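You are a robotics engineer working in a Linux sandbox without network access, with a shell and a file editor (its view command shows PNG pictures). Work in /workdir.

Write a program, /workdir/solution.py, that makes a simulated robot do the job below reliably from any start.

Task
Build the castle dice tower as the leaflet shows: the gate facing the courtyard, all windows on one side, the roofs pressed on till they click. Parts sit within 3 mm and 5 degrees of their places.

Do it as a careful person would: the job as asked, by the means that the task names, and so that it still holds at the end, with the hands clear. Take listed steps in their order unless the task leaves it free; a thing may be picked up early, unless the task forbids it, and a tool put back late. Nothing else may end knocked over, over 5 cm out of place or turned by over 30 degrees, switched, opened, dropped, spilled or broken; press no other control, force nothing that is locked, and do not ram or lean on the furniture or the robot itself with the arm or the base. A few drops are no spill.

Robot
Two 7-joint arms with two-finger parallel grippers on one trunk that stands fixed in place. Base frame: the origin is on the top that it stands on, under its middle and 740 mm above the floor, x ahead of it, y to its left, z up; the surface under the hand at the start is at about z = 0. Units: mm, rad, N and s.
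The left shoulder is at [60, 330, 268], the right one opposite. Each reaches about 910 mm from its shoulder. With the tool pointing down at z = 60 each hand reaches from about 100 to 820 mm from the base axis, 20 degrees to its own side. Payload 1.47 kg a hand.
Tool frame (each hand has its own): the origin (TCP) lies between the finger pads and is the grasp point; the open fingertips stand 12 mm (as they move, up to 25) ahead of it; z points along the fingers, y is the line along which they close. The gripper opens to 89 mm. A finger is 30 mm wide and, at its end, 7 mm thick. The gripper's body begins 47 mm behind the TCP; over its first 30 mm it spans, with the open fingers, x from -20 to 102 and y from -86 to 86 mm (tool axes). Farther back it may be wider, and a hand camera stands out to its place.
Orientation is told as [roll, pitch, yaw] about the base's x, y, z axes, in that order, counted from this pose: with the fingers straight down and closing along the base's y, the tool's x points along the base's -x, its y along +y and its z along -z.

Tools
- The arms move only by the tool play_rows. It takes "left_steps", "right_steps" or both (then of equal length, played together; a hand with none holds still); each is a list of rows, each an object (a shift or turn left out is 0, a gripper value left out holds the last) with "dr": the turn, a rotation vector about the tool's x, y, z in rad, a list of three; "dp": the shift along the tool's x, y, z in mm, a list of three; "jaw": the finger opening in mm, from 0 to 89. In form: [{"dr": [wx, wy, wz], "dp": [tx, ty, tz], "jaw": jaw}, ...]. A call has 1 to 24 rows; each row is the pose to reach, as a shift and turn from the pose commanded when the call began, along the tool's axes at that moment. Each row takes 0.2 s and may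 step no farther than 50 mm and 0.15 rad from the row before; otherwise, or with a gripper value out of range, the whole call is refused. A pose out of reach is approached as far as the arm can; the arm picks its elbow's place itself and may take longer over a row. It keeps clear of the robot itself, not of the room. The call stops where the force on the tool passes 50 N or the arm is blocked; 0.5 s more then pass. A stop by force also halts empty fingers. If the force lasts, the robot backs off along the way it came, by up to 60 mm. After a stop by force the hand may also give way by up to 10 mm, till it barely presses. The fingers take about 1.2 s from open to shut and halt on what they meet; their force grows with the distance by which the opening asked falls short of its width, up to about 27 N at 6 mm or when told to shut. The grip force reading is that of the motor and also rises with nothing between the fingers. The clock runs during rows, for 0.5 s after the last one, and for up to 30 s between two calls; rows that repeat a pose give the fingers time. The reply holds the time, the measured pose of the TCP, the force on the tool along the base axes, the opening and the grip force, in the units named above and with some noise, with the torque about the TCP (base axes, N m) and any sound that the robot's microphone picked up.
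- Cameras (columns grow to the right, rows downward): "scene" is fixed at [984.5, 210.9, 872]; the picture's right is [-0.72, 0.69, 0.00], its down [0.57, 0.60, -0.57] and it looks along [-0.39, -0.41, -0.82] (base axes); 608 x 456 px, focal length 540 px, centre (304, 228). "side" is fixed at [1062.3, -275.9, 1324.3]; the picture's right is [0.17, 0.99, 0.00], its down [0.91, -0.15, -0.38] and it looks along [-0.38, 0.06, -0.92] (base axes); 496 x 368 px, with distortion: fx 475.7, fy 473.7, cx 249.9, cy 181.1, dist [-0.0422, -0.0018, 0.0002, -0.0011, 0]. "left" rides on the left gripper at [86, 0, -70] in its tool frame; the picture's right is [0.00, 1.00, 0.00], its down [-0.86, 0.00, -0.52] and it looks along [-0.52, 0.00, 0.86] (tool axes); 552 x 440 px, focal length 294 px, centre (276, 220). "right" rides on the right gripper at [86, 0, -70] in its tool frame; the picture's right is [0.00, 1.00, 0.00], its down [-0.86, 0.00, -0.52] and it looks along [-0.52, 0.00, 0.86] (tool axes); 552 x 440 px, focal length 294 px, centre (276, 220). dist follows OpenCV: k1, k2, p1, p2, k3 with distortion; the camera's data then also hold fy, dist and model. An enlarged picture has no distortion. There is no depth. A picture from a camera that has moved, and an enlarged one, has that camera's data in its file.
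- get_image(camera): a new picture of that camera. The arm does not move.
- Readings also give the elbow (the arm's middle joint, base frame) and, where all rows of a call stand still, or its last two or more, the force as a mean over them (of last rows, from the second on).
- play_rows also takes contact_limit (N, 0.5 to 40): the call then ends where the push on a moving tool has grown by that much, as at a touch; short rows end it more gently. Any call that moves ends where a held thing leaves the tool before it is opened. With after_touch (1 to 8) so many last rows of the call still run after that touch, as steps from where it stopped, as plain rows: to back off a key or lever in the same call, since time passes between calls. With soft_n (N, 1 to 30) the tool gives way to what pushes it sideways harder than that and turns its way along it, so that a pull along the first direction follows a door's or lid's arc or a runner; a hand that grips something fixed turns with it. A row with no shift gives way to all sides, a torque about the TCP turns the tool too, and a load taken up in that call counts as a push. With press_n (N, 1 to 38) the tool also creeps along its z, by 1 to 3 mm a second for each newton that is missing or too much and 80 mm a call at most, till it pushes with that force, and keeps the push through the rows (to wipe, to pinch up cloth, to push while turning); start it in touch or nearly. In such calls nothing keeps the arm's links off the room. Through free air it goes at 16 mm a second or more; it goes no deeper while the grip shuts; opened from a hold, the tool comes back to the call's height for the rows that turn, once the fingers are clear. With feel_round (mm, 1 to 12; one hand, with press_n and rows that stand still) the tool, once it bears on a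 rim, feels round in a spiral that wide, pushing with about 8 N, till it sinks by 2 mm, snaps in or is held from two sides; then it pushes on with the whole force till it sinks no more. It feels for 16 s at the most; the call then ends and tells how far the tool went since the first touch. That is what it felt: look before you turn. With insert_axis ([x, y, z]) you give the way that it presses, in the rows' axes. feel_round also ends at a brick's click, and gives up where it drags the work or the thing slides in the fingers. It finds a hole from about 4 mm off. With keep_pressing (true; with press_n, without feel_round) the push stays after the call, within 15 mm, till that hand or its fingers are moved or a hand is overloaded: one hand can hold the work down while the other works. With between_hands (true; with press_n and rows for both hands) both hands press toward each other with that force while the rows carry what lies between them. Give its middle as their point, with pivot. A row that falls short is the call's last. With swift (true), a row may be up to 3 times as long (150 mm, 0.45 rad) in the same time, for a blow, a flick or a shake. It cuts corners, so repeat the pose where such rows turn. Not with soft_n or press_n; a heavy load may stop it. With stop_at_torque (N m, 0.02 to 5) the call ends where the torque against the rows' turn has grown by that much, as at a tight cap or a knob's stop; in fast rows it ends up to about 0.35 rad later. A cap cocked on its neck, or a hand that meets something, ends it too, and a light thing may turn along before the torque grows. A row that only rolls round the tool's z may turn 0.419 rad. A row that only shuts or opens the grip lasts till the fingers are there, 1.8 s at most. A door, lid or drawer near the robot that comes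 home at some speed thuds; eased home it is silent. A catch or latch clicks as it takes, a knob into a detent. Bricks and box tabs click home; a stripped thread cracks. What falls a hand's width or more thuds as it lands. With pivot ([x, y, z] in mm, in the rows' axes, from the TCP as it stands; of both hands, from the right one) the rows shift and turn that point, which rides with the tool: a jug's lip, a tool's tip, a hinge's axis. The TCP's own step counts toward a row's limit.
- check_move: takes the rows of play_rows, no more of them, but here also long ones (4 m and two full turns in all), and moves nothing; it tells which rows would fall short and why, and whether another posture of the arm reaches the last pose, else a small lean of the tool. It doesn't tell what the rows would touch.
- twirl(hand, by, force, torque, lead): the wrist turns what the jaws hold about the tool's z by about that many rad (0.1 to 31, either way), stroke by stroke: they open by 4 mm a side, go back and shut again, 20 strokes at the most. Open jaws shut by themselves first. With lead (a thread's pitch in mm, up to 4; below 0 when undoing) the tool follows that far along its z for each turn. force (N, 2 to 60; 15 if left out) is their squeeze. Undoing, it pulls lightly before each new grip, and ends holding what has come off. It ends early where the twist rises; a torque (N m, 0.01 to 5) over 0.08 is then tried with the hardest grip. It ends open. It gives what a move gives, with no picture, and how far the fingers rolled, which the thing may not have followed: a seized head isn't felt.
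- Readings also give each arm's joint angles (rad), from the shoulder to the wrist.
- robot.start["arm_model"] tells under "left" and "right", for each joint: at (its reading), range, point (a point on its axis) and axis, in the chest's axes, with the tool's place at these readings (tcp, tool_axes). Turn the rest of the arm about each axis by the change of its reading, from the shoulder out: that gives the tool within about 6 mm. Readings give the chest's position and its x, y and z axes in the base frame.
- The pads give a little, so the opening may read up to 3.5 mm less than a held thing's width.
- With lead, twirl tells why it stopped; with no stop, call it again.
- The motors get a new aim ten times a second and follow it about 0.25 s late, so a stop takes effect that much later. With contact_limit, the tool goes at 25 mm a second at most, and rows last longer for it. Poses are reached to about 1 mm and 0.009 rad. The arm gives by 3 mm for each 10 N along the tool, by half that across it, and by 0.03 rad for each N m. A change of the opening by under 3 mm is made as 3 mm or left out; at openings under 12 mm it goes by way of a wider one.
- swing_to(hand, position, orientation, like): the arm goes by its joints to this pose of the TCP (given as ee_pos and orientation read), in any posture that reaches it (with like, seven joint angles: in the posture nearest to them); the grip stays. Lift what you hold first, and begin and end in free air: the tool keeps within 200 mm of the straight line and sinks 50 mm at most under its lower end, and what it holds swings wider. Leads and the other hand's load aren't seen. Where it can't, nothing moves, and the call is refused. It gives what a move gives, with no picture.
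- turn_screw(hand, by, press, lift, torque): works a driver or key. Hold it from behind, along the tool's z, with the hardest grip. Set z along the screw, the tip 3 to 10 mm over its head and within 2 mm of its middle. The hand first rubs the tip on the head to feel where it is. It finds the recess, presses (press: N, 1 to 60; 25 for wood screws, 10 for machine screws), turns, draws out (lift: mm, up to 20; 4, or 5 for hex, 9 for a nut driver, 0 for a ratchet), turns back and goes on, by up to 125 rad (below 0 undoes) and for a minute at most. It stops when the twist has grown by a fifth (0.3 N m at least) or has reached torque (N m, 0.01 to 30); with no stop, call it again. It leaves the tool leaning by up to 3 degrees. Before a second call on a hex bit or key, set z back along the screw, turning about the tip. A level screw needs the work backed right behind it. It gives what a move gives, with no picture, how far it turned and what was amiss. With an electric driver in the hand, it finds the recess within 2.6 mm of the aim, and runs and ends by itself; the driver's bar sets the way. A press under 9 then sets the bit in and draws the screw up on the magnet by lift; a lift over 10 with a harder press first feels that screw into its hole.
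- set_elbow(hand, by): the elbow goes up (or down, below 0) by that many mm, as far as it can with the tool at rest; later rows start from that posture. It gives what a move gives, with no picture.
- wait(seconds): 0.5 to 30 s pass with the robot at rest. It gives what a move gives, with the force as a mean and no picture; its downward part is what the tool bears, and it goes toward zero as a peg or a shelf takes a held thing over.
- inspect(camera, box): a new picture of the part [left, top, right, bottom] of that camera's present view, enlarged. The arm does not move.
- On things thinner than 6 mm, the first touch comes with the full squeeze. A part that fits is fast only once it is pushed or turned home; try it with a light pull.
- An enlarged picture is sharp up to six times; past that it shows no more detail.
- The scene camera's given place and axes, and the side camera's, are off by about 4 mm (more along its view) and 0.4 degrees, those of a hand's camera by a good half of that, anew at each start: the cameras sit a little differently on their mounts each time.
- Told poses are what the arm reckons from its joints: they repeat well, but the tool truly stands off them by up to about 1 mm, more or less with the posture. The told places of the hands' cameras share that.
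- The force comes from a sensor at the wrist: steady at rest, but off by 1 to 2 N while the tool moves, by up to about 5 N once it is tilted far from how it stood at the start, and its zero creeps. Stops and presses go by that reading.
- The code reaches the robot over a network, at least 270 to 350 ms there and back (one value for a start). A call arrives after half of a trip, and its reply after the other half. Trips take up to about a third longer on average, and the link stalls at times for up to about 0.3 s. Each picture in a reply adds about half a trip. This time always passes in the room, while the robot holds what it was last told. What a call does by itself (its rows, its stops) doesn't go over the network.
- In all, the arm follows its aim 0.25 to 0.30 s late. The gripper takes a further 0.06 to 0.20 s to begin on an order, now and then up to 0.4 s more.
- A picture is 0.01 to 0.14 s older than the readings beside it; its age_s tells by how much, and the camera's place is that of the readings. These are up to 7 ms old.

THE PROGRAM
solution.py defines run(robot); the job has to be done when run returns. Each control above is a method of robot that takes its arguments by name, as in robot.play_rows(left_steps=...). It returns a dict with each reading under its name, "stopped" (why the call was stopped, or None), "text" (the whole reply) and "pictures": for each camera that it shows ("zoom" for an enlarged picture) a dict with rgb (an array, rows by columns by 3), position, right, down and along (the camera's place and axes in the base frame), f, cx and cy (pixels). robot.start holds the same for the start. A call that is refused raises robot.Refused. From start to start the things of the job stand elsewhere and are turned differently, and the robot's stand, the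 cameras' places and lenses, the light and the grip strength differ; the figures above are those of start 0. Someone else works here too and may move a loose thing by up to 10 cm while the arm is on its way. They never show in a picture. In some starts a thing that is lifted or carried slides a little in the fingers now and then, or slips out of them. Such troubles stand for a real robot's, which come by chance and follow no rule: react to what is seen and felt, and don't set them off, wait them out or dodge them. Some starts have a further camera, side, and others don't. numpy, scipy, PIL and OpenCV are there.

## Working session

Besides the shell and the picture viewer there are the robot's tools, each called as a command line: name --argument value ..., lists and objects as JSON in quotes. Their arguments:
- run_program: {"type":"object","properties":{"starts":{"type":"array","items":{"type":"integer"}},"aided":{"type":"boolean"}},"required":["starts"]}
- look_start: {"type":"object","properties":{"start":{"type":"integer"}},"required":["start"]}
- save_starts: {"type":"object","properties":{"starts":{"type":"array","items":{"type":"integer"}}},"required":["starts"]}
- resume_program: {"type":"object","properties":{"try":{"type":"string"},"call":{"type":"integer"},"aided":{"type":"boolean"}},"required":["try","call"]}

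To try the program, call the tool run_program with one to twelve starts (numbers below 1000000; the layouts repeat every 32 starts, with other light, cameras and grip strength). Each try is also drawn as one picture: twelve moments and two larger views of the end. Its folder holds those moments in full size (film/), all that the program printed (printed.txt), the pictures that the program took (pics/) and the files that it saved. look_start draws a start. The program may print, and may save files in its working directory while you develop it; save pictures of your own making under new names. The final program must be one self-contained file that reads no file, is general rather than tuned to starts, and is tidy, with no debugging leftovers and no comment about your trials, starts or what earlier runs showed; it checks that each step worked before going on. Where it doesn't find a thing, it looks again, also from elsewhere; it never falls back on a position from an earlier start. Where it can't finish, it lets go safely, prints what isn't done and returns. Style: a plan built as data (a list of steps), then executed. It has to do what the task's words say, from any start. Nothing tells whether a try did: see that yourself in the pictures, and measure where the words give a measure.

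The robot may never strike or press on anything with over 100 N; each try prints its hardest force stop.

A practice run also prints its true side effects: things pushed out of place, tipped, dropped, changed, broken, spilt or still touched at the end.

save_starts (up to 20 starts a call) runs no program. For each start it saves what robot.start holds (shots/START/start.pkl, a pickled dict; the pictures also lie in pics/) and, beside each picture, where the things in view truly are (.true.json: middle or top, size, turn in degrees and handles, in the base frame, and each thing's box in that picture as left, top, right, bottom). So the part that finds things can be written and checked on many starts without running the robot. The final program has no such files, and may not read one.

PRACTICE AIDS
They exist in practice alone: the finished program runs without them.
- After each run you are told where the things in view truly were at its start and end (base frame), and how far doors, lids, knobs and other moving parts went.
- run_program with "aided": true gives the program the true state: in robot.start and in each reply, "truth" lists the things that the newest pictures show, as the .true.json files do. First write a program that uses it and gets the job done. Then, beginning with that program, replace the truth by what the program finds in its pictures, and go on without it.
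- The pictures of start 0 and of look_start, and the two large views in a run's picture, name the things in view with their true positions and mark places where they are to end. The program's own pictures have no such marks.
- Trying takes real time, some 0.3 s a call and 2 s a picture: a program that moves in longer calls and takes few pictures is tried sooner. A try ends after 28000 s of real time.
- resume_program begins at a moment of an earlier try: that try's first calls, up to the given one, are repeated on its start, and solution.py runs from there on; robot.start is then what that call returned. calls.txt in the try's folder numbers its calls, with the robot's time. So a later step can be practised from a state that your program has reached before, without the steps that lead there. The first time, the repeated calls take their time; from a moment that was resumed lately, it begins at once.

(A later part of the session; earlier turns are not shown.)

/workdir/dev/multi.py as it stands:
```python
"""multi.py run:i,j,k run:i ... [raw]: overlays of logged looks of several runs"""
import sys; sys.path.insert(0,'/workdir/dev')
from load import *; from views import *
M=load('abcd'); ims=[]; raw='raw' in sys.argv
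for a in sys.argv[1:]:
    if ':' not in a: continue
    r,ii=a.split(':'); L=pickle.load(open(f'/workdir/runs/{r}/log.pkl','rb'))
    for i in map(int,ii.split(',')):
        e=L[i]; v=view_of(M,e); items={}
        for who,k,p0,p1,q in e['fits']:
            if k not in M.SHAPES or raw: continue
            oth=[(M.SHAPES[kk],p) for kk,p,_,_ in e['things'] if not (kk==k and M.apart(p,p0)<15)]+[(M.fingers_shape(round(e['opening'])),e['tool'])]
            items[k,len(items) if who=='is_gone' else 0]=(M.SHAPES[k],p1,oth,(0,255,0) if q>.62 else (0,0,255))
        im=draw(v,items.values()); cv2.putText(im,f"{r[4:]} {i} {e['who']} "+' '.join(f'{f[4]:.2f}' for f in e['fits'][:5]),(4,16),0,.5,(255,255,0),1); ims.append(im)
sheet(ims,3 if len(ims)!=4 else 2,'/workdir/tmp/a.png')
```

```bash
cd /workdir; grep -n "slipped" -B22 -A48 runs/039_start36/dev.txt | grep -v "is_gone" | cut -c1-210 | head -75
```

```text
141-    #57 t195 r play_ dip_in<build_in n6 {'press_n': 3} p[ 625.8 -285.3   64.1] F[-1.5  2.4  0.5] o19.9  
142-         rel d[-0.38 -0.43 -4.61] r[-3.93  3.88  0.23]
143-    #58 t198 r play_ dip_in<build_in n10 {'press_n': 4} p[ 629.  -281.3   62.8] F[-2.5  1.   4.3] o19.9  
144-         rel d[-0.27 -0.01 -6.15] r[ 0.38  0.11 -0.3 ]
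145-   in pillar attempt 0 True d[-0.27 -0.01 -6.15] r[ 0.38  0.11 -0.3 ]
146-    #59 t200 r play_ jaw<release n1  p[ 629.  -281.3   62.8] F[-0.2  0.1 -0.2] o28.3  
147-    #60 t201 r play_ release<build_in n4  p[ 629.4 -281.5  116.6] F[ 0.   0.  -0.2] o28.3  
148-    #62 look 21 confirm
149-      follow courtyard q0.96 d[-0.18  0.28  0.04] r[ 0.    0.   -0.05]
150-      confirm pillar q0.76 d[-0.22  0.31  0.12] r[ 0.24 -0.14  0.69]
151-   snapshot 62
152-== pillar  right c0.0 tilt 0>0 w20 from [465.1   54.98   3.86] h-90.0 l0.0 to [ 557.01 -287.01    7.86] h-175.6 l0.1 (0s)
153-    #63 t206 r swing move<travel n1  p[465.3  55.3 114.1] F[ 0.1  0.  -0.1] o28.3  
154-    #65 look 22 sight
155-      sight pillar q0.85 d[ 0.01 -0.53 -0.62] r[-0.29 -0.07 -0.01]
156-      search pillar 3s 0.85@465,54 0.85@465,54 0.41@464,54L 0.40@464,54L 0.29@467,19L 0.28@461,20L
157-      seen pillar [465.11  54.45   3.2 ] h-0.0 l0.3
158-    #66 t214 r play_ take<_dropping n3  p[465.1  54.1  98.3] F[-0.2 -0.1 -0.2] o32.4  
159-    #67 t217 r play_ take<_dropping n13 {'contact_limit': 5} p[464.7  54.7  58. ] F[-0.1  0.  -0.1] o32.4  
160-    #68 t219 r play_ jaw<take n1  p[464.8  54.8  58.2] F[-0.1 -0.1  0.1] o19.9  
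161-    #69 t221 r play_ fetch<attempt n4  p[464.2  55.9 113.1] F[ 0.   0.1 -0.2] o19.9  
162-    #70 t223 r swing move<travel n1  p[ 556.8 -284.5  117.5] F[-0.1 -0.1  0. ] o0.0  stopped (right hand): the held thing left the tool; the commanded pose is now the measured
163:fetch: the pillar slipped out of the fingers
164-    #71 t225 r swing move<travel n1  p[ 643.8 -210.7  285.1] F[ 0.  -0.1  0. ] o0.0  
165-    #72 t228 r play_ jaw<hover_over n1  p[ 643.7 -210.9  284.6] F[-0.1  0.   0. ] o88.3  
166-    #74 look 23 check
167-      follow courtyard q0.96 d[-0.09  0.14 -0.31] r[-0.   -0.    0.01]
169-    #75 t231 r swing move<travel n1  p[ 613.4 -279.6  285.3] F[ 0.  -0.2 -0.2] o88.3  
170-    #77 look 24 overview
174-      search pillar 7s 0.52@545,-304L 0.50@559,-340L 0.46@622,-294L 0.41@558,-287 0.38@642,-292 0.38@620,-290
175-    #78 look 25 take_stock
176-      take_stock pillar q0.31 d[-0.59  1.42 -1.23] r[1.7  0.   0.26]
177-      search pillar 3s 0.34@558,-287 0.31@546,-304L 0.25@565,-317 0.24@587,-292 0.24@584,-293 0.31@593,-292L
178-      take_stock pillar q0.71 d[-16.73   7.13   0.96] r[11.17 26.17  1.05]
179-    #79 look 26 take_stock
180-      take_stock pillar q0.23 d[-0.01  2.41  0.23] r[ 7.07 -0.05 -0.26]
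181-      search pillar 2s 0.33@558,-287 0.27@589,-298 0.25@565,-317 0.25@576,-291 0.29@564,-275L 0.23@582,-299
182-      take_stock pillar q0.36 d[-14.52  -3.54 -12.  ] r[-2.94 31.07  0.58]
183-    #80 look 27 take_stock
184-      take_stock pillar q0.27 d[-1.37 -3.01 -0.67] r[-4.04  0.01  0.16]
185-      search pillar 3s 0.50@620,-249L 0.34@594,-292 0.32@622,-262 0.27@575,-291 0.26@589,-298 0.26@582,-299
186-      take_stock pillar q0.44 d[-12.8   10.13   0.27] r[18.46 20.73 -3.31]
187-    #81 t259 r swing move<park n1  p[ 331.3 -499.7  329.9] F[-0.1  0.  -0.1] o88.3  
188-    #82 t262 l swing move<travel n1  p[606.6  72.4 285.1] F[ 0.4 -0.3 -0.9] o88.8  
189-    #84 look 28 overview
200-      candidates pillar q0.12 d[-4.52 -0.18  0.01] r[-0.   -0.   -0.23]
201-      search pillar 13s 0.45@610,129 0.41@461,127 0.44@470,178L 0.38@605,132 0.38@462,193 0.46@536,167L
202-    #85 look 29 take_stock
203-      take_stock pillar q0.22 d[-2.34  2.52  0.49] r[ 0.12 -0.05 10.97]
204-      search pillar 3s 0.31@610,151L 0.25@645,151 0.25@585,160L 0.24@584,160L 0.17@614,126 0.17@608,130
205-      take_stock pillar q0.30 d[-2.33 11.13 -8.37] r[29.08  1.41  6.23]
206-    #86 look 30 take_stock
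207-      take_stock pillar q0.19 d[ 0.11  0.03 -0.12] r[-0.22  0.01 -0.01]
208-      search pillar 3s 0.32@475,224L 0.23@463,194 0.23@470,191 0.18@444,186 0.21@475,191L 0.25@464,193L
209-      take_stock pillar q0.34 d[-0.32 -0.84  0.  ] r[ 0.02  0.06 26.89]
210-    #87 look 31 take_stock
211-      take_stock pillar q0.20 d[-0.04  0.25 -0.12] r[ 0.75  0.03 -0.02]
```

```bash
cd /workdir && grep -n "left its seat" -B75 runs/039_start8/dev.txt | cut -c1-200 | head -90
```

```text
248-    #123 t321 r play_ aim<dip_in n5 {'contact_limit': 4.0} p[ 526.  -258.8   62.5] F[0.1 0.  0.1] o4.9  
249-         rel d[-2.21 -1.87  5.94] r[-4.68  3.27  0.35]
250-    #124 t323 r play_ dip_in<build_in n17 {'contact_limit': 2.0} p[ 526.3 -258.9   59.7] F[-0.2  0.1  0.3] o4.9  stopped in row 5 (right hand): the force on the tool changed by as much as was aske
251-         rel d[-2.52 -1.94  3.14] r[-4.68  3.27  0.35]
252-    #125 t325 r play_ dip_in<build_in n6 {'press_n': 3} p[ 526.3 -258.9   59.6] F[ 0.7 -0.1  3.3] o4.9  
253-         rel d[-2.62 -2.03  3.05] r[-4.79  3.39  0.24]
254-    #126 t328 r play_ dip_in<build_in n6 {'press_n': 3} p[ 525.2 -258.9   59.6] F[1.1 0.3 2.8] o4.9  
255-         rel d[-1.7  -1.47  3.06] r[-4.85  3.38  0.24]
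256-    #127 t330 r play_ dip_in<build_in n6 {'press_n': 3} p[ 523.8 -259.2   59.7] F[ 1.  -0.2  2.9] o4.9  
257-         rel d[-0.69 -0.41  3.15] r[-4.79  3.39  0.24]
258-    #128 t332 r play_ dip_in<build_in n6 {'press_n': 3} p[ 522.2 -259.5   59.8] F[1.5 0.2 2.7] o4.9  
259-         rel d[0.49 0.67 3.26] r[-4.85  3.38  0.24]
260-    #129 t334 r play_ dip_in<build_in n6 {'press_n': 3} p[ 521.9 -259.9   59.8] F[1.7 0.  4.2] o4.9  
261-         rel d[0.44 1.09 3.27] r[-4.96  3.5   0.19]
262-    #130 t336 r play_ dip_in<build_in n6 {'press_n': 3} p[ 521.  -260.7   59.7] F[ 3.6 -0.4  3.5] o5.2  
263-         rel d[0.62 2.16 3.19] r[-5.08  3.67  0.2 ]
264-   in short rampart attempt 0 False d[0.62 2.16 3.19] r[-5.08  3.67  0.2 ]
265-      holds d[ 0.97 -0.01 -1.22] r[-0. -0.  0.] in tool [ 0.53  0.13 44.6 ]
266-    #131 t338 r play_ build_in<fetch n4  p[ 517.6 -260.6   69.1] F[-0.1  0.  -0.2] o4.9  
267-    #132 t340 r play_ build_in<fetch n5 {'contact_limit': 4.0} p[ 527.4 -257.6   72.9] F[ 0.  -0.2 -0.1] o4.9  
268-    #133 t342 r play_ build_in<fetch n9 {'contact_limit': 4.0} p[ 528.2 -258.2  105.9] F[ 0.   0.1 -0.3] o4.9  
269-    #135 look 32 mouth_seen
270-      measure_load short rampart q0.70 d[0.74 0.05 0.03] r[ 0.04 -0.7   0.19]
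271-      wide q0.64 d[ 3.92 -0.08 -2.13] r[-0.07 -2.1   0.42]
272-      holds d[0.74 0.05 0.03] r[ 0.04 -0.7   0.19] in tool [-0.22  0.18 44.6 ]
273-      follow courtyard q0.98 d[ 0.12 -0.9  -0.42] r[ 0.   0.  -0.4]
274-    #136 t348 r play_ dip_in<build_in n9 {'contact_limit': 4.0} p[ 525.7 -257.7   75.7] F[ 0.2 -0.2 -0.1] o4.9  
275-         rel d[ 0.68  0.83 18.11] r[ 0.09  0.2  -0.17]
276-    #137 t350 r play_ aim<dip_in n5 {'contact_limit': 4.0} p[ 528.6 -256.2   64.6] F[0.  0.1 0. ] o4.9  
277-         rel d[1.36 1.27 7.22] r[ 4.27 -2.77 -0.01]
278-    #138 t351 r play_ aim<dip_in n3 {'contact_limit': 4.0} p[ 528.  -255.3   64.8] F[-0.1  0.1  0. ] o4.9  
279-         rel d[2.36 0.85 7.41] r[ 4.27 -2.77 -0.01]
280-    #139 t354 r play_ dip_in<build_in n18 {'contact_limit': 2.0} p[ 528.2 -255.    57.6] F[0.7 0.5 0.5] o4.9  stopped in row 10 (right hand): the force on the tool changed by as much as was asked;
281-         rel d[2.42 0.69 0.23] r[ 4.51 -2.88  0.11]
282-    #140 t356 r play_ dip_in<build_in n6 {'press_n': 3} p[ 528.7 -254.8   57.4] F[-0.7 -0.1  2.8] o4.9  
283-         rel d[2.25 0.29 0.04] r[ 4.56 -3.06  0.01]
284-    #141 t358 r play_ dip_in<build_in n6 {'press_n': 3} p[ 529.7 -255.3   57.3] F[-2.1 -0.9  3.5] o4.9  
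285-         rel d[ 1.23  0.33 -0.03] r[ 4.79 -3.17  0.02]
286-    #142 t360 r play_ dip_in<build_in n6 {'press_n': 3} p[ 530.4 -255.4   57.2] F[-2.6 -1.5  2.6] o4.9  
287-         rel d[ 0.68  0.11 -0.12] r[ 4.9  -3.29 -0.08]
288-    #143 t363 r play_ dip_in<build_in n6 {'press_n': 3} p[ 531.6 -255.7   57.2] F[-3.2 -1.7  4.2] o4.9  
289-         rel d[-0.48 -0.3  -0.11] r[ 4.9  -3.29 -0.08]
290-    #144 t365 r play_ dip_in<build_in n6 {'press_n': 3} p[ 532.7 -257.1   55.6] F[-1.3 -2.4  1. ] o4.9  
291-         rel d[-2.49  0.18 -1.74] r[ 4.79 -2.88  0.01]
292-    #145 t367 r play_ dip_in<build_in n6 {'press_n': 3} p[ 533.  -256.9   54.1] F[-4.  -2.1  2.3] o4.9  
293-         rel d[-2.55  0.04 -3.22] r[ 5.02 -3.    0.02]
294-    #146 t370 r play_ dip_in<build_in n10 {'press_n': 4} p[ 529.  -258.6   52.6] F[-4.1 -2.1  5.4] o4.9  
295-         rel d[-2.82 -0.16 -4.99] r[0.09 0.43 0.12]
296-   in short rampart attempt 1 True d[-2.82 -0.16 -4.99] r[0.09 0.43 0.12]
297-    #147 t372 r play_ jaw<release n1  p[ 528.9 -258.5   52.6] F[ 0.2 -0.2  0.1] o11.9  
298-    #148 t373 r play_ release<build_in n4  p[ 529.1 -258.7  106.7] F[ 0.1 -0.4 -0.3] o11.9  
299-    #150 look 33 confirm
300-      follow courtyard q0.99 d[-0.07 -0.07  0.07] r[-0.  -0.   0.1]
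301-      confirm short rampart q0.86 d[-0.59 -0.19  0.14] r[0.05 0.03 0.22]
302-   snapshot 150
303-== long rampart  right c0.3 tilt 8>7 w4.5 from [595.5   49.62   4.21] h89.9 l0.2 to [ 530.22 -185.14    7.39] h-123.4 l0.3 (0s)
304-    #151 t378 r swing move<travel n1  p[596.   47.3 101.3] F[ 0.1 -0.1 -0.2] o11.9  
305-    #153 look 34 sight
306-      sight long rampart q0.93 d[ 1.5   2.2  -1.32] r[-0.01  0.01 -0.1 ]
307-      seen long rampart [593.3   51.13   2.89] h89.8 l0.2
308-    #154 t382 r play_ take<_dropping n3  p[593.1  48.3  85.6] F[ 0.2  0.  -0.3] o15.9  
309-    #155 t385 r play_ take<_dropping n13 {'contact_limit': 5} p[594.2  48.6  45.1] F[0.2 0.  0. ] o15.9  
310-    #156 t387 r play_ jaw<take n1  p[594.1  48.6  45.1] F[-0.1 -0.2 -0.2] o4.9  
311-    #157 t389 r play_ _dropping<fetch n3  p[594.3  48.9  65.4] F[-0.2 -0.1 -0.4] o4.9  
312-    #158 t390 r play_ _dropping<fetch n3  p[588.3  49.2  72.8] F[ 0.1  0.  -0.3] o4.9  
313-    #159 t392 r play_ jaw<_dropping n1  p[588.3  49.2  72.6] F[ 0.3  0.  -0.2] o29.9  
314-fetch: the long rampart slipped out of the fingers
315-    #160 t395 r swing move<travel n1  p[ 615.5 -191.2  284.9] F[ 0.1  0.  -0.1] o29.9  
316-    #161 t397 r play_ jaw<hover_over n1  p[ 615.5 -191.   284.5] F[ 0.1  0.  -0.1] o88.7  
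317-    #163 look 35 check
318-      follow courtyard q0.97 d[-0.09 -1.01  0.16] r[ 0.    0.   -0.08]
319-      is_gone pillar q0.76 d[-0.42 -0.24  0.11] r[ 0.02 -0.03 -0.63]
320-      is_gone pillar q0.21 d[ 1.99  0.63 -0.07] r[0.03 0.03 0.97]
321-    #164 look 36 is_gone
322-      is_gone pillar q0.17 d[ 2.25 -0.8   0.04] r[ 0.02  0.02 -4.22]
323:check: a pillar has left its seat
```

```bash
cd /workdir && python dev/multi.py 039_start36:24,25 039_start8:33,35,36 039_start10:0 raw; grep -n "look\|slipped\|confirm\|in short\|in pillar" runs/039_start8/dev.txt | sed -n 14,50p | cut -c1-150; grep -n "left its seat" -B9 runs/039_start10/dev.txt | cut -c1-150
```

```text
69:    #26 look 13 take_stock
73:    #27 look 14 take_stock
79:    #28 look 15 take_stock
84:    #29 look 16 take_stock
94:    #34 look 17 sight
102:    #41 look 18 mouth_seen
121:   in pillar attempt 0 True d[ 0.32  0.92 -6.49] r[ 0.22  0.17 -0.03]
124:    #52 look 19 confirm
126:      confirm pillar q0.72 d[-0.08  0.04 -0.09] r[-0.12 -0.27 -0.37]
130:    #55 look 20 sight
139:    #62 look 21 mouth_seen
160:   in pillar attempt 0 True d[-0.31 -0.47 -6.32] r[-0.12  0.07  0.05]
163:    #74 look 22 confirm
165:      confirm pillar q0.85 d[-0.23 -0.11 -0.15] r[0.04 0.3  0.19]
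171:    #79 look 23 sight
181:fetch: the short rampart slipped out of the fingers
185:    #90 look 24 check
192:    #95 look 25 overview
199:    #96 look 26 is_gone
202:    #97 look 27 is_gone
206:    #98 look 28 take_stock
217:    #102 look 29 sight
227:    #109 look 30 hand_over
241:    #121 look 31 mouth_seen
264:   in short rampart attempt 0 False d[0.62 2.16 3.19] r[-5.08  3.67  0.2 ]
269:    #135 look 32 mouth_seen
296:   in short rampart attempt 1 True d[-2.82 -0.16 -4.99] r[0.09 0.43 0.12]
299:    #150 look 33 confirm
301:      confirm short rampart q0.86 d[-0.59 -0.19  0.14] r[0.05 0.03 0.22]
305:    #153 look 34 sight
314:fetch: the long rampart slipped out of the fingers
317:    #163 look 35 check
321:    #164 look 36 is_gone
325:    #167 look 37 overview
341:    #168 look 38 take_stock
345:    #169 look 39 take_stock
349:    #170 look 40 take_stock
278-    #150 t354 r swing move<travel n1  p[ 581.2 -176.6  285.4] F[-0.5 -0.3  0.4] o11.9  
279-    #151 t357 r play_ jaw<hover_over n1  p[ 581.  -175.4  284.9] F[-0.5 -0.4  0.3] o88.7  
280-    #153 look 31 check
281-      follow courtyard q0.96 d[-0.03 -0.74  0.1 ] r[-0.    0.   -0.03]
282-      is_gone short rampart q0.96 d[-0.58 -0.49  0.16] r[ 0.    0.04 -0.22]
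283-      is_gone pillar q0.78 d[-0.17  0.16 -0.03] r[ 0.04 -0.02  0.19]
284-      is_gone pillar q0.28 d[-3.99 -0.9  -0.14] r[-0.    0.03 -2.12]
285-    #154 look 32 is_gone
286-      is_gone pillar q0.21 d[-2.85 -1.7   0.46] r[-0.05  0.23  7.01]
287:check: a pillar has left its seat
```

View /workdir/tmp/a.png

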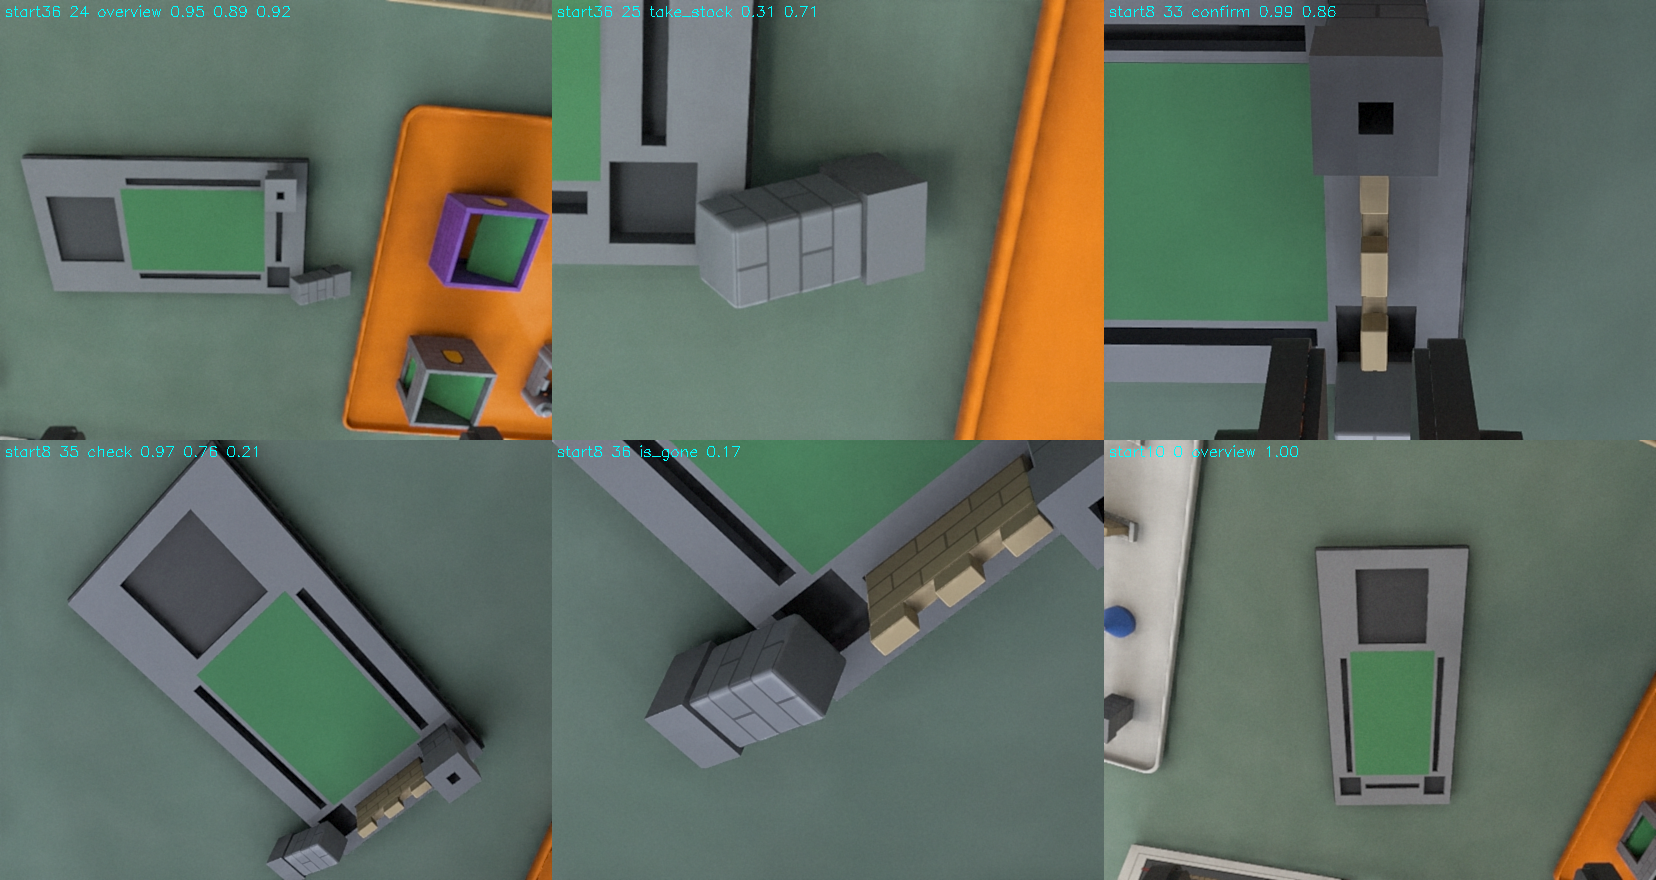

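```bash
cd /workdir && sed -n 150,290p src/f_table.py; grep -n "def lock_on" -A26 src/c_vision.py | cut -d- -f2- | head -70
```

```text
    # ---- finding things

    def candidates(self, view, thing, others):
        """Where the thing may be in the view, in any of the ways it can lie; the likeliest first."""
        ground = (lambda point: 0.0) if thing.kind in GROUNDS else self.ground
        shape, missing = thing.shape, [other for other in self.all(thing.kind) if not other.known]
        count = 5 + 3 * len(missing)
        found = [result for rest in shape.rests for result in search(view, shape, rest, ground, others, count)]
        found += [lock_on(view, shape, other.berth, 4, others) for other in missing
                  if other.berth is not None and view.inside(view.project(other.berth[:3, 3]))]
        return sorted(found, key=lambda result: 0.03 * lean(result.pose) - result.quality)

    def is_free(self, view, thing, pose):
        """Whether no other known part takes up that room, and none of the same look shows at that spot."""
        shape, middle = thing.shape, apply(pose, thing.shape.middle)
        inside = apply(pose, [(solid.mean(0) + corner) / 2 for solid in shape.solids for corner in solid])
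        sight_line = middle + np.outer(np.arange(-20, 21, 2), middle - view.eye) / norm(middle - view.eye)
        for other in self.known(thing):
            if thing.kind not in GROUNDS and other.kind not in GROUNDS:
                alike = other.shape.colour == shape.colour and abs(lean(other.pose) - lean(pose)) < 0.3
                gaps = [other.shape.distance(apply(inv(other.pose), points)).min() for points in (inside, sight_line)]
                if gaps[0] < -1 or (alike and gaps[1] < 2):
                    return False
        return True

    def note_sighting(self, thing, pose, view, others):
        if thing.shape.ramp is not None and lean(pose) < 0.2:
            pose = storey_turn(view, thing.shape, pose, others, thing.pose if thing.known else None)
        before = np.inf if thing.pose is None else thing.middle
        self.relocate(thing, pose)
        if thing.flat:
            thing.pose = self.bedded(thing, view, others)
        if norm((thing.middle - before)[:2]) > 10:
            thing.missed, thing.pushed = False, ()

    def bedded(self, thing, view, others):
        """A flat part's pose, moved along the line of sight till it rests on the ground, or on a rim or holder."""
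        def rested(slope_x, slope_y, rise):
            ray = middle - view.eye
            tilt = from_vector(np.r_[middle + ray * rise / ray[2], np.arctan([slope_y, -slope_x, 0])])
            return tilt @ shifted(thing.pose, -middle)

        shape, middle, ground = thing.shape, thing.middle, self.ground(thing.middle)
        points = apply(thing.pose, np.concatenate([np.linspace(a, b, 30) for a, b in shape.edges]))
        gap = points[:, 2].min() - ground
        if gap > 2:
            return thing.pose
        levels = np.arange(1, COURT_TOP + 1)
        probes = points[:, None] * (1, 1, 0) + np.outer(levels - 1.1, UP)
        beds = self.solids(*[part for part in self.things if part.kind not in GROUNDS])
        inside = np.min([bed.distance(apply(inv(pose), probes)) for bed, pose in beds], 0) < -1
        lifts = np.maximum((inside * levels).max(1), ground) - points[:, 2]
        plain = rested(0, 0, -gap)
        if lifts.max() + gap < 3:
            return plain
        plane = np.c_[(points - middle)[:, :2], np.ones(len(points))]
        propped = rested(*linprog((0, 0, 1), -plane, -lifts, bounds=(None, None)).x)
        plain_fit, propped_fit = (lock_on(view, shape, pose, 1, others) for pose in (plain, propped))
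        return propped if propped_fit.quality > plain_fit.quality - 0.05 else plain

    def close_up(self, arm, thing, pose, others):
        """An enlarged picture of where the thing should be, and its best fit in that."""
        view = arm.look(thing.shape.surroundings(pose, 20))
        result = lock_on(view, thing.shape, pose, 4, others)
        if result.quality < CERTAIN:
            rivals = [rival for rival in self.candidates(view, thing, others) if self.is_free(view, thing, rival.pose)]
            if rivals and rivals[0].quality > result.quality + 0.05:
                result = rivals[0]
        if FAINT / 2 < result.quality < GOOD:
            askew = lock_on_askew(view, thing.shape, result.pose, others)
            lowest = apply(askew.pose, thing.shape.corners)[:, 2].min() - self.ground(askew.pose[:3, 3])
            if askew.quality > max(result.quality + 0.12, GOOD) and -6 < lowest < 16 and lean(askew.pose) > 0.12:
                result = askew
        return view, result

    def take_stock(self, arm, view, kind):
        """Notes the missing things of this kind that the view shows; a doubtful one gets a closer picture."""
        wanted = [thing for thing in self.all(kind) if not thing.known]
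        doubts = 2 + len(wanted)
        others = self.occluders(arm, *self.built() * (kind in GROUNDS))
        for result in self.candidates(view, wanted[0], others):
            if not wanted or result.quality < FAINT or not self.is_free(view, wanted[0], result.pose):
                continue
            best_view = view
            if result.quality < CERTAIN and kind not in GROUNDS:
                doubts -= 1
                if doubts < 0:
                    break
                best_view, result = self.close_up(arm, wanted[0], result.pose, others)
            if result.quality > (DOUBTFUL if kind in GROUNDS else SEEN) and self.is_free(view, wanted[0], result.pose):
                self.note_sighting(wanted.pop(), result.pose, best_view, others)

    def is_gone(self, arm, view, thing):
        """Whether the thing ought to show in the view, and shows neither there nor in a closer picture."""
        shape, others = thing.shape, self.occluders(arm, thing)
        points = apply(thing.pose, shape.samples(apply(inv(thing.pose), view.eye), shape.radius / 10)[0])
        if (view.inside(view.project(points)) & unhidden(points, view.eye, others)).mean() < 0.65:
            return False
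        if lock_on(view, shape, thing.pose, 3, others).quality > SEEN:
            return False
        return lock_on(arm.look(shape.surroundings(thing.pose, 15)), shape, thing.pose, 3, others).quality < DOUBTFUL

    def overview(self, place, things):
        """Looks down on the place for whichever of the things are missing."""
        arm = self.hover_over(place)
        if arm:
            view = arm.look(Shape.circle(*place[:2], 0, 185))
            known = self.known()
            for thing in self.known(arm.load, *self.built()):
                thing.known = not self.is_gone(arm, view, thing)
            missing = [thing for thing in self.things if thing in things + known and not thing.known]
            for kind in dict.fromkeys(thing.kind for thing in missing):
                self.take_stock(arm, view, kind)

    def seek(self, things, hints=()):
        """Looks at the hinted places, at the things' last places and ever farther round, till all are found."""
        if all(thing.known for thing in things):
            return
        places = list(hints) + [thing.middle for thing in things if thing.pose is not None and not thing.known]
        grounds = [thing for thing in self.known() if thing.kind in GROUNDS]
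        places += [ground.middle for ground in sorted(grounds, key=lambda ground: ground.kind != things[0].home)]
        places += [*Shape.circle(*places[0], 130, 4), *Shape.circle(*places[0], 320, 7)]
        for k, place in enumerate(places):
            if all(thing.known for thing in things):
                return
            if all(norm((place - earlier)[:2]) > 60 for earlier in places[:k]) and place[0] > 100:
                self.overview(place, things)
        for thing in things:
            if not thing.known:
                raise Trouble(f"the {thing.kind} cannot be found")

    def sight(self, arm, thing):
        """Measures the pose of a loose thing from close by."""
        others = self.occluders(arm, thing)
        view, result = self.close_up(arm, thing, thing.pose, others)
        if result.quality < (DOUBTFUL if thing.shape.farthest(thing.pose, result.pose) < 3 else SEEN):
            thing.known, thing.missed = False, thing.fallen
            raise Trouble(f"the {thing.kind} is not where it was")
        self.note_sighting(thing, result.pose, view, others)

    def hints(self, scene, kind):
276:def lock_on(view, shape, pose, play, others):
    """Fits a thing that lies within `play` mm of the pose."""
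    turn = min(0.3, 1.5 * play / shape.radius) * (bool(shape.turns) or lean(pose) > 0.1)
    freedom = (5, 5, 0.3 if shape.sway else 1, 0.004 + shape.sway, 0.004 + shape.sway, 0.1)

    def settled(pose, parts):
        model = shape.looks(pose)
        for part in parts:
            pose = best_start(view, model, pose, np.array([play, play, 0, shape.sway, shape.sway, turn]) * part, others)
        return weighed(view, shape, fit(view, model, pose, freedom, others, reaches=(3, 2, 2)))

    result = settled(pose, (1.0, 0.4, 0.15)[:2 + bool(shape.sway)])
    if not shape.period or result.quality < 0.4:
        return result
    rivals = [settled(result.pose @ frame((k * shape.period, 0, 0)), (0.2,)) for k in (-2, -1, 1, 2)]
    area = len(coat(view, shape, result.pose))
    return max(result, *rivals, key=lambda rival: rival.quality + (2 * coat(view, shape, rival.pose) - 1).sum() / area)


295:def lock_on_askew(view, shape, pose, others):
    """Fits a thing that lies about there, but propped up on something."""
    about, ground, results = level_frame(shape, pose), apply(pose, shape.corners)[:, 2].min(), []
    tilts = [(0, 0)] + [tilt for size in (0.22, 0.5) for tilt in Shape.circle(0, 0, 0, size, 8)[:, :2]]
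    model, freedom = shape.looks(pose), (5, 5, 5, 0.2, 0.2, 0.2)
    for pitch, roll in tilts:
        start = shape.stood(about @ frame(pitch=pitch, roll=roll) @ inv(about) @ pose, ground)
        middle = apply(start, shape.middle)
        start = shifted(start, view.on_level(view.project(about[:3, 3]), middle[2]) - middle)
        start = best_start(view, model, start, (5, 5, 0, 0, 0, 0.15), others)
        results.append(fit(view, model, start, freedom, others, reaches=(9, 6, 4, 3, 2)))
    best = max(results, key=lambda result: result.quality)
    return weighed(view, shape, fit(view, model, best.pose, freedom, others))


def plumbed(view, shape, pose, about):
    """A held pennant, swung about the grip till its outline ends where its colour does."""
    foot, above = view.project(apply(pose, [(0, 0, 0), (0, 0, 20)]))
    along, steps = (foot - above) / norm(foot - above), np.linspace(-10, 10, 201) * view.scale(pose[:3, 3])
    end = steps[np.cumsum(view.lookup(view.colour(shape.colour), foot + steps[:, None] * along) - 0.5).argmax()]
    swings = np.linspace(-0.18, 0.18, 145)
    poses = [about @ frame(pitch=swing) @ inv(about) @ pose for swing in swings]
    ends = np.array([((view.project(apply(swung, shape.corners)) - foot) @ along).max() for swung in poses])
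    return poses[np.argmin(np.abs(ends - end) + 20 * np.abs(swings))] if steps[5] < end < steps[-5] else pose


def search(view, shape, rest, ground, others, count):
```

```bash
cd /workdir && awk '/def feel_load/,/def turn/' src/g_builder.py; sed -n 225,247p runs/039_start8/dev.txt | cut -c1-170; grep -n "HAND right\|HAND left" -A42 runs/039_start10/dev.txt | grep -v "play_\|swing" | head -48 | cut -c1-150
```

```text
    def feel_load(self, arm, mouth, fitting):
        """Takes a touch on the rim as a measure of how far from the camera the part is held."""
        pose = arm.load.pose
        height = apply(pose, arm.load.shape.corners)[:, 2].min() - mouth[2, 3]
        error = height - np.clip(height, -np.inf if fitting.tilt else -1.2, 0.3)
        ray = pose[:3, 3] - (arm.tool @ arm.mount)[:3, 3]
        if 0 < abs(error) < 12 and abs(ray[2]) > 0.35 * norm(ray):
            arm.holds_at(shifted(pose, -ray * error / ray[2]))
            arm.grip = replace(arm.grip, felt=True)

    def follow(self, arm, view, host):
        """Refits a built part that should be about where it was; tells whether it is."""
        others = self.occluders(arm, host)
        from_aside = abs(view.eye[2] - host.middle[2]) < 0.4 * norm(view.eye - host.middle)
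        start = best_start(view, host.shape, host.pose, (5, 5, 1.5 * from_aside, 0, 0, 0.05), others)
        result = fit(view, host.shape, host.pose, (5, 5, 0.3, 1e-5, 1e-5, 0.1), others, start=start)
        if result.quality > DOUBTFUL:
            self.relocate(host, result.pose)
        return result.quality > DOUBTFUL

    def host(self, step, seat):
        return min(self.all(step.on), key=lambda host: apart(host.seat, seat))

    def target(self, host, seat, fitting):
        """The seat's pose now. A square part takes its heading from its host, any other from the courtyard."""
        pose = host.pose @ inv(host.seat) @ seat
        return pose if fitting.tilt else frame(pose[:3, 3], heading(self.courtyard.pose @ seat))

    def mouth_seen(self, arm, host, seat, fitting, height=None):
        """Looks at the held part and its host together; gives the pose in which it would just touch."""
        thing = arm.load
        for _ in range(3):
            mouth = shifted(self.target(host, seat, fitting), fitting.depth * UP)
            if height:
                arm.carry(shifted(mouth, height * UP))
            view = arm.look(np.r_[thing.shape.surroundings(thing.pose, 6), Shape.circle(*mouth[:3, 3], 40)])
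            self.measure_load(arm, view)
            if self.follow(arm, view, host):
                return shifted(self.target(host, seat, fitting), fitting.depth * UP)
            arm.glide(shifted(arm.tool, HOVER * UP))
            self.courtyard.known = False
            self.seek([self.courtyard])
            self.travel(arm, shifted(self.target(host, seat, fitting), HOVER * UP) @ arm.grip.hold)
        raise Trouble(f"the {host.kind} does not show under the {thing.kind}")

    def build_in(self, arm, step, seat):
        thing, fitting = arm.load, step.fitting
        host = self.host(step, seat)
        self.travel(arm, shifted(self.target(host, seat, fitting), HOVER * UP) @ arm.grip.hold)
        for attempt in range(4 if fitting.tilt else len(ASIDES)):
            for height in (None,) if fitting.tilt else (8,) if attempt else (22, 8):
                mouth = self.mouth_seen(arm, host, seat, fitting, height)
            if (self.dip_in if fitting.tilt else self.drop_in)(arm, mouth, fitting, attempt):
                break
            rise = max(0, mouth[2, 3] - thing.pose[2, 3]) + (12 if fitting.tilt else 8)
            self.feel_load(arm, mouth, fitting)
            arm.glide(shifted(arm.tool, rise * UP), pace=8)
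            if fitting.tilt and arm.carry(shifted(mouth, 15 * UP)):
                arm.carry(shifted(mouth, 48 * UP))
        else:
            raise Trouble(f"the {thing.kind} does not go into its place")
        self.release(arm)
        self.confirm(arm, thing, step, seat)

    def dip_in(self, arm, mouth, fitting, attempt):
        """Dips a square part's low corner into the socket, slides it till it drops in and sets it upright."""
        side = (-1) ** (len(self.built()) + attempt)
        along, across = side * DEG * np.array(fitting.tilt)
        start = mouth @ frame((-2.1 * side, -1.5 * side, 0), pitch=along, roll=-across)
        if not (arm.carry(shifted(mouth, 18 * UP)) and arm.aim(shifted(start, 7 * UP), within=0.7)):
            return False
        idle = arm.force
        arm.carry(shifted(start, -8 * UP), pace=1, force=fitting.force)
        for slides in range(7):
            if mouth[2, 3] - arm.load.pose[2, 3] > fitting.caught:
                break
            if slides == 6 or arm.load.pose[2, 3] > mouth[2, 3] + 3.5:
                return False
            free = side * (idle - arm.force) @ mouth[:3, :2] < 2.2  # along which of its axes no wall is met yet
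            shift = np.round((inv(arm.tool) @ mouth)[:3, :2] @ (side * free))
            arm.bear_down([{"dp": [0, 0, 0]}] + [{"dp": shift.tolist()}] * 5, 3 if free.any() else 8)
        turn = to_vector(inv(arm.tool) @ mouth @ arm.grip.hold)[3:]
        arm.bear_down([{"dr": (turn * min(1, k / 6)).tolist()} for k in range(1, 11)], 4,
                      pivot=inv(arm.grip.hold)[:3, 3].tolist())
        return mouth[2, 3] - arm.load.pose[2, 3] > 3

    def drop_in(self, arm, mouth, fitting, attempt):
        """Lowers a round part straight onto its peg or into its hole; later attempts aim a little aside."""
        away = heading(arm.tool @ arm.mount @ frame(pitch=-np.pi / 2))
        aside = apply(frame(yaw=away), (*ASIDES[attempt], 0))
        if not arm.aim(shifted(mouth, aside + 4 * UP)):
            return False
        touched = not arm.carry(shifted(mouth, aside - (fitting.depth + 5) * UP), pace=1, force=fitting.force)
        sunk = mouth[2, 3] - arm.load.pose[2, 3]
        return sunk > fitting.caught and (touched or sunk < fitting.depth + 2.5)

    def confirm(self, arm, thing, step, seat):
        """Looks whether the part sits in its seat, and counts it as built in if so."""
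        shape, host = thing.shape, self.host(step, seat)
        thing.seat, thing.pose = None, self.target(host, seat, step.fitting)
        view = arm.look(shape.surroundings(thing.pose, 22))
        self.follow(arm, view, host)
        target, others = self.target(host, seat, step.fitting), self.occluders(arm, thing)
        about, play, sway = shifted(target, 7 * UP), 0.4 if shape.sway else 3, 0.004 + shape.sway
        start = best_start(view, shape, target, (play, play, 0, *[1.7 * shape.sway] * 2, 0.1 * bool(shape.turns)),
                           others, about)
        result = fit(view, shape, target, (play, play, 0.3, sway, sway, 0.1), others, about, start)
        shift, turn = np.split(to_vector(inv(target) @ result.pose), 2)
        thing.pose, thing.known = result.pose, result.quality > DOUBTFUL
        if not thing.known or norm(shift) > 2.8 or (shape.turns > 1 and abs(turn[2]) > 4 * DEG):
            raise Trouble(f"the {thing.kind} does not sit right")
        thing.pose = frame((*result.pose[:2, 3], target[2, 3]), heading(target) + turn[2])
        thing.seat = seat @ frame(yaw=turn[2] * bool(shape.sway))

    def turn(self, step):
    #106 t285 l play_ fetch<attempt n4  p[676.  172.8  81.9] F[-0.1 -0.7  0. ] o46.1  
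    #107 t288 l swing move<travel n1  p[430.2 141.8 271.5] F[-0.2 -0.4  0.2] o46.1  
    #109 look 30 hand_over
      measure_load short rampart q0.56 d[-0.13 -0.42 -0.16] r[-0.27 -0.23 -0.24]
      wide q0.57 d[-0.08 -0.66  0.43] r[ 1.24 -0.04 -0.07]
      holds d[-0.08 -0.66  0.43] r[ 1.24 -0.04 -0.07] in tool [16.13 -0.08 22.48]
    #110 t293 r play_ jaw<hand_over n1  p[ 329.8 -499.8  330.3] F[ 0.   0.  -0.1] o16.5  
    #111 t297 r swing move<hand_over n1  p[430.9 118.2 352.5] F[-0.3  0.1 -0.3] o16.5  
    #112 t299 r play_ take<_dropping n3  p[429.3 119.4 337.4] F[-0.1 -0.1 -0.4] o16.5  
    #113 t302 r play_ take<_dropping n12 {'contact_limit': 5} p[431.1 117.4 299.1] F[ 0.   0.2 -0.2] o16.5  
    #114 t304 r play_ jaw<take n1  p[430.2 118.9 298.8] F[ 0.6  3.3 -0.2] o5.2  
    #115 t306 l play_ jaw<hand_over n1  p[430.8 141.8 271.7] F[-0.2 -0.8  0.3] o53.1  
    #116 t308 l play_ hand_over<fetch n5  p[430.  221.9 271.3] F[ 0.2 -0.4  0.5] o53.1  
    #117 t310 l swing move<park n1  p[329.4 500.6 330.2] F[-0.6 -1.   0.3] o53.1  
    #118 t312 r swing move<travel n1  p[ 526.1 -257.6  135.6] F[ 0.2  0.1 -0.2] o4.9  
    #119 t314 r play_ move<travel n3  p[ 526.  -257.2  105.9] F[ 0.1 -0.1 -0.2] o4.9  
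    #121 look 31 mouth_seen
      measure_load short rampart q0.73 d[-1.49  0.14 -0.  ] r[ 0.26  1.52 -0.16]
      wide q0.61 d[ 1.23  0.18 -2.01] r[ 0.28  0.37 -0.09]
      holds d[-1.49  0.14 -0.  ] r[ 0.26  1.52 -0.16] in tool [ 1.47  0.14 43.36]
      follow courtyard q1.00 d[-0.14  1.28  0.07] r[ 0.    0.   -0.11]
    #122 t319 r play_ dip_in<build_in n9 {'contact_limit': 4.0} p[ 527.  -257.3   75.1] F[ 0.2 -0.1 -0.1] o4.9  
         rel d[-0.02 -0.27 18.3 ] r[-0.12  0.39  0.33]
194:== short rampart HAND left c0.7 tilt 16>90 w45.74 from [688.89 175.2    6.35] h-92.6 l74.2 to [430. 120. 255.] h0.0 l0.0 (0s)
195:== short rampart HAND right c0.4 tilt 0>0 w4.5 from [430. 120. 255.] h0.0 l0.0 to [ 466.67 -210.45    7.63] h108.0 l0.0 (0s)
198-    #99 look 25 sight
199-      sight short rampart q0.81 d[-0.66 -0.63  0.79] r[0.26 0.07 0.06]
200-      search short rampart 2s 0.64@689,176L 0.40@655,177L 0.35@671,200L 0.34@665,167L 0.32@669,153L 0.27@682,177
201-      seen short rampart [688.36 175.89   6.37] h-92.5 l74.5
207-    #106 look 26 hand_over
208-      measure_load short rampart q0.27 d[ 0.13  0.76 -1.2 ] r[ 2.63 -0.44  0.06]
209-      wide q0.63 d[ 0.33 -4.24 -0.86] r[-3.25 -0.72  0.71]
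210-      holds d[ 0.33 -4.24 -0.86] r[-3.25 -0.72  0.71] in tool [17.87  0.32 26.4 ]
221-    #118 look 27 mouth_seen
222-      measure_load short rampart q0.67 d[2.71 0.18 0.  ] r[-0.04 -1.19  0.  ]
223-      wide q0.64 d[ 0.43  0.07 -1.74] r[-0.16 -0.11  0.13]
224-      holds d[2.71 0.18 0.  ] r[-0.04 -1.19  0.  ] in tool [ 3.69 -0.16 42.4 ]
225-      follow courtyard q1.00 d[-0.3   0.56 -0.27] r[-0.   -0.   -0.01]
227-         rel d[ 0.41  0.16 18.39] r[ 0.55  0.54 -0.09]
229-         rel d[-1.64 -1.41  7.12] r[-4.56  2.86 -0.05]
231-         rel d[-1.16 -1.96  5.12] r[-4.68  2.86  0.07]
232-   in short rampart attempt 0 False d[-1.16 -1.96  5.12] r[-4.68  2.86  0.07]
233-      holds d[-2.66 -0.   -3.63] r[0. 0. 0.] in tool [ 1.06 -0.17 46.05]
237-    #126 look 28 mouth_seen
--
375:== long rampart HAND left c0.6 tilt 0>90 w34 from [627.59  58.63   6.47] h-92.3 l89.8 to [430. 120. 255.] h0.0 l0.0 (1s)
376:== long rampart HAND right c0.0 tilt 0>0 w4.5 from [430. 120. 255.] h0.0 l0.0 to [ 515.02 -157.47    7.3 ] h18.0 l0.0 (1s)
379-    #191 look 44 sight
380-      sight long rampart q0.61 d[ 0.45 -1.36 -0.37] r[0.01 0.03 0.16]
381-      search long rampart 2s 0.58@628,58L 0.56@594,59L 0.44@606,58 0.34@600,43 0.35@621,104L 0.28@624,46
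382-      sight long rampart q0.66 d[0.85 2.7  0.04] r[ 6.34 -0.    0.31]
383-      <genexpr> long rampart q0.60 d[-1.12 -1.45  0.01] r[-0.    0.    0.05]
384-      <genexpr> long rampart q0.46 d[ 0.4  -1.14 -0.64] r[-0.09 -0.05 -0.1 ]
385-      seen long rampart [627.9   56.93   6.6 ] h-92.3 l89.8
392-    #199 look 45 hand_over
393-      measure_load long rampart q0.30 d[0.88 0.1  0.19] r[-0.07 -0.13 -0.21]
394-      wide q0.30 d[  48.43 -359.04 -194.03] r[ 10.51  14.22 -71.6 ]
401-fetch: the fingers did not get hold of the long rampart
404-    #209 look 46 set_down
405-      measure_load long rampart q0.31 d[-0.25 -0.    0.14] r[ 0.01  0.11 -0.03]
406-      wide q0.24 d[-1.03 -2.27  0.11] r[ 0.05  0.01 -2.9 ]
413-    #217 look 47 check
414-      follow courtyard q0.99 d[-0.47  0.32  0.33] r[-0.    0.   -0.07]
415-      is_gone short rampart q0.89 d[-0.41  0.08 -0.66] r[0.04 0.04 0.03]
416-      is_gone pillar q0.82 d[0.07 0.04 0.07] r[-0.03 -0.03 -0.  ]
417-      is_gone pillar q0.84 d[0.04 0.2  0.63] r[ 0.01 -0.01 -0.67]
--
430:== long rampart HAND left c0.3 tilt 1>90 w34 from [419.2  -79.56   2.83] h0.2 l89.4 to [430. 120. 255.] h0.0 l0.0 (1s)
431:== long rampart HAND right c0.3 tilt 0>0 w4.5 from [430. 120. 255.] h180.0 l0.0 to [ 515.6  -157.59    7.63] h-162.1 l0.0 (1s)
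434-    #225 look 50 sight
435-      sight long rampart q0.80 d[-0.03 -1.69 -0.97] r[-0.1  -0.21  0.09]
```

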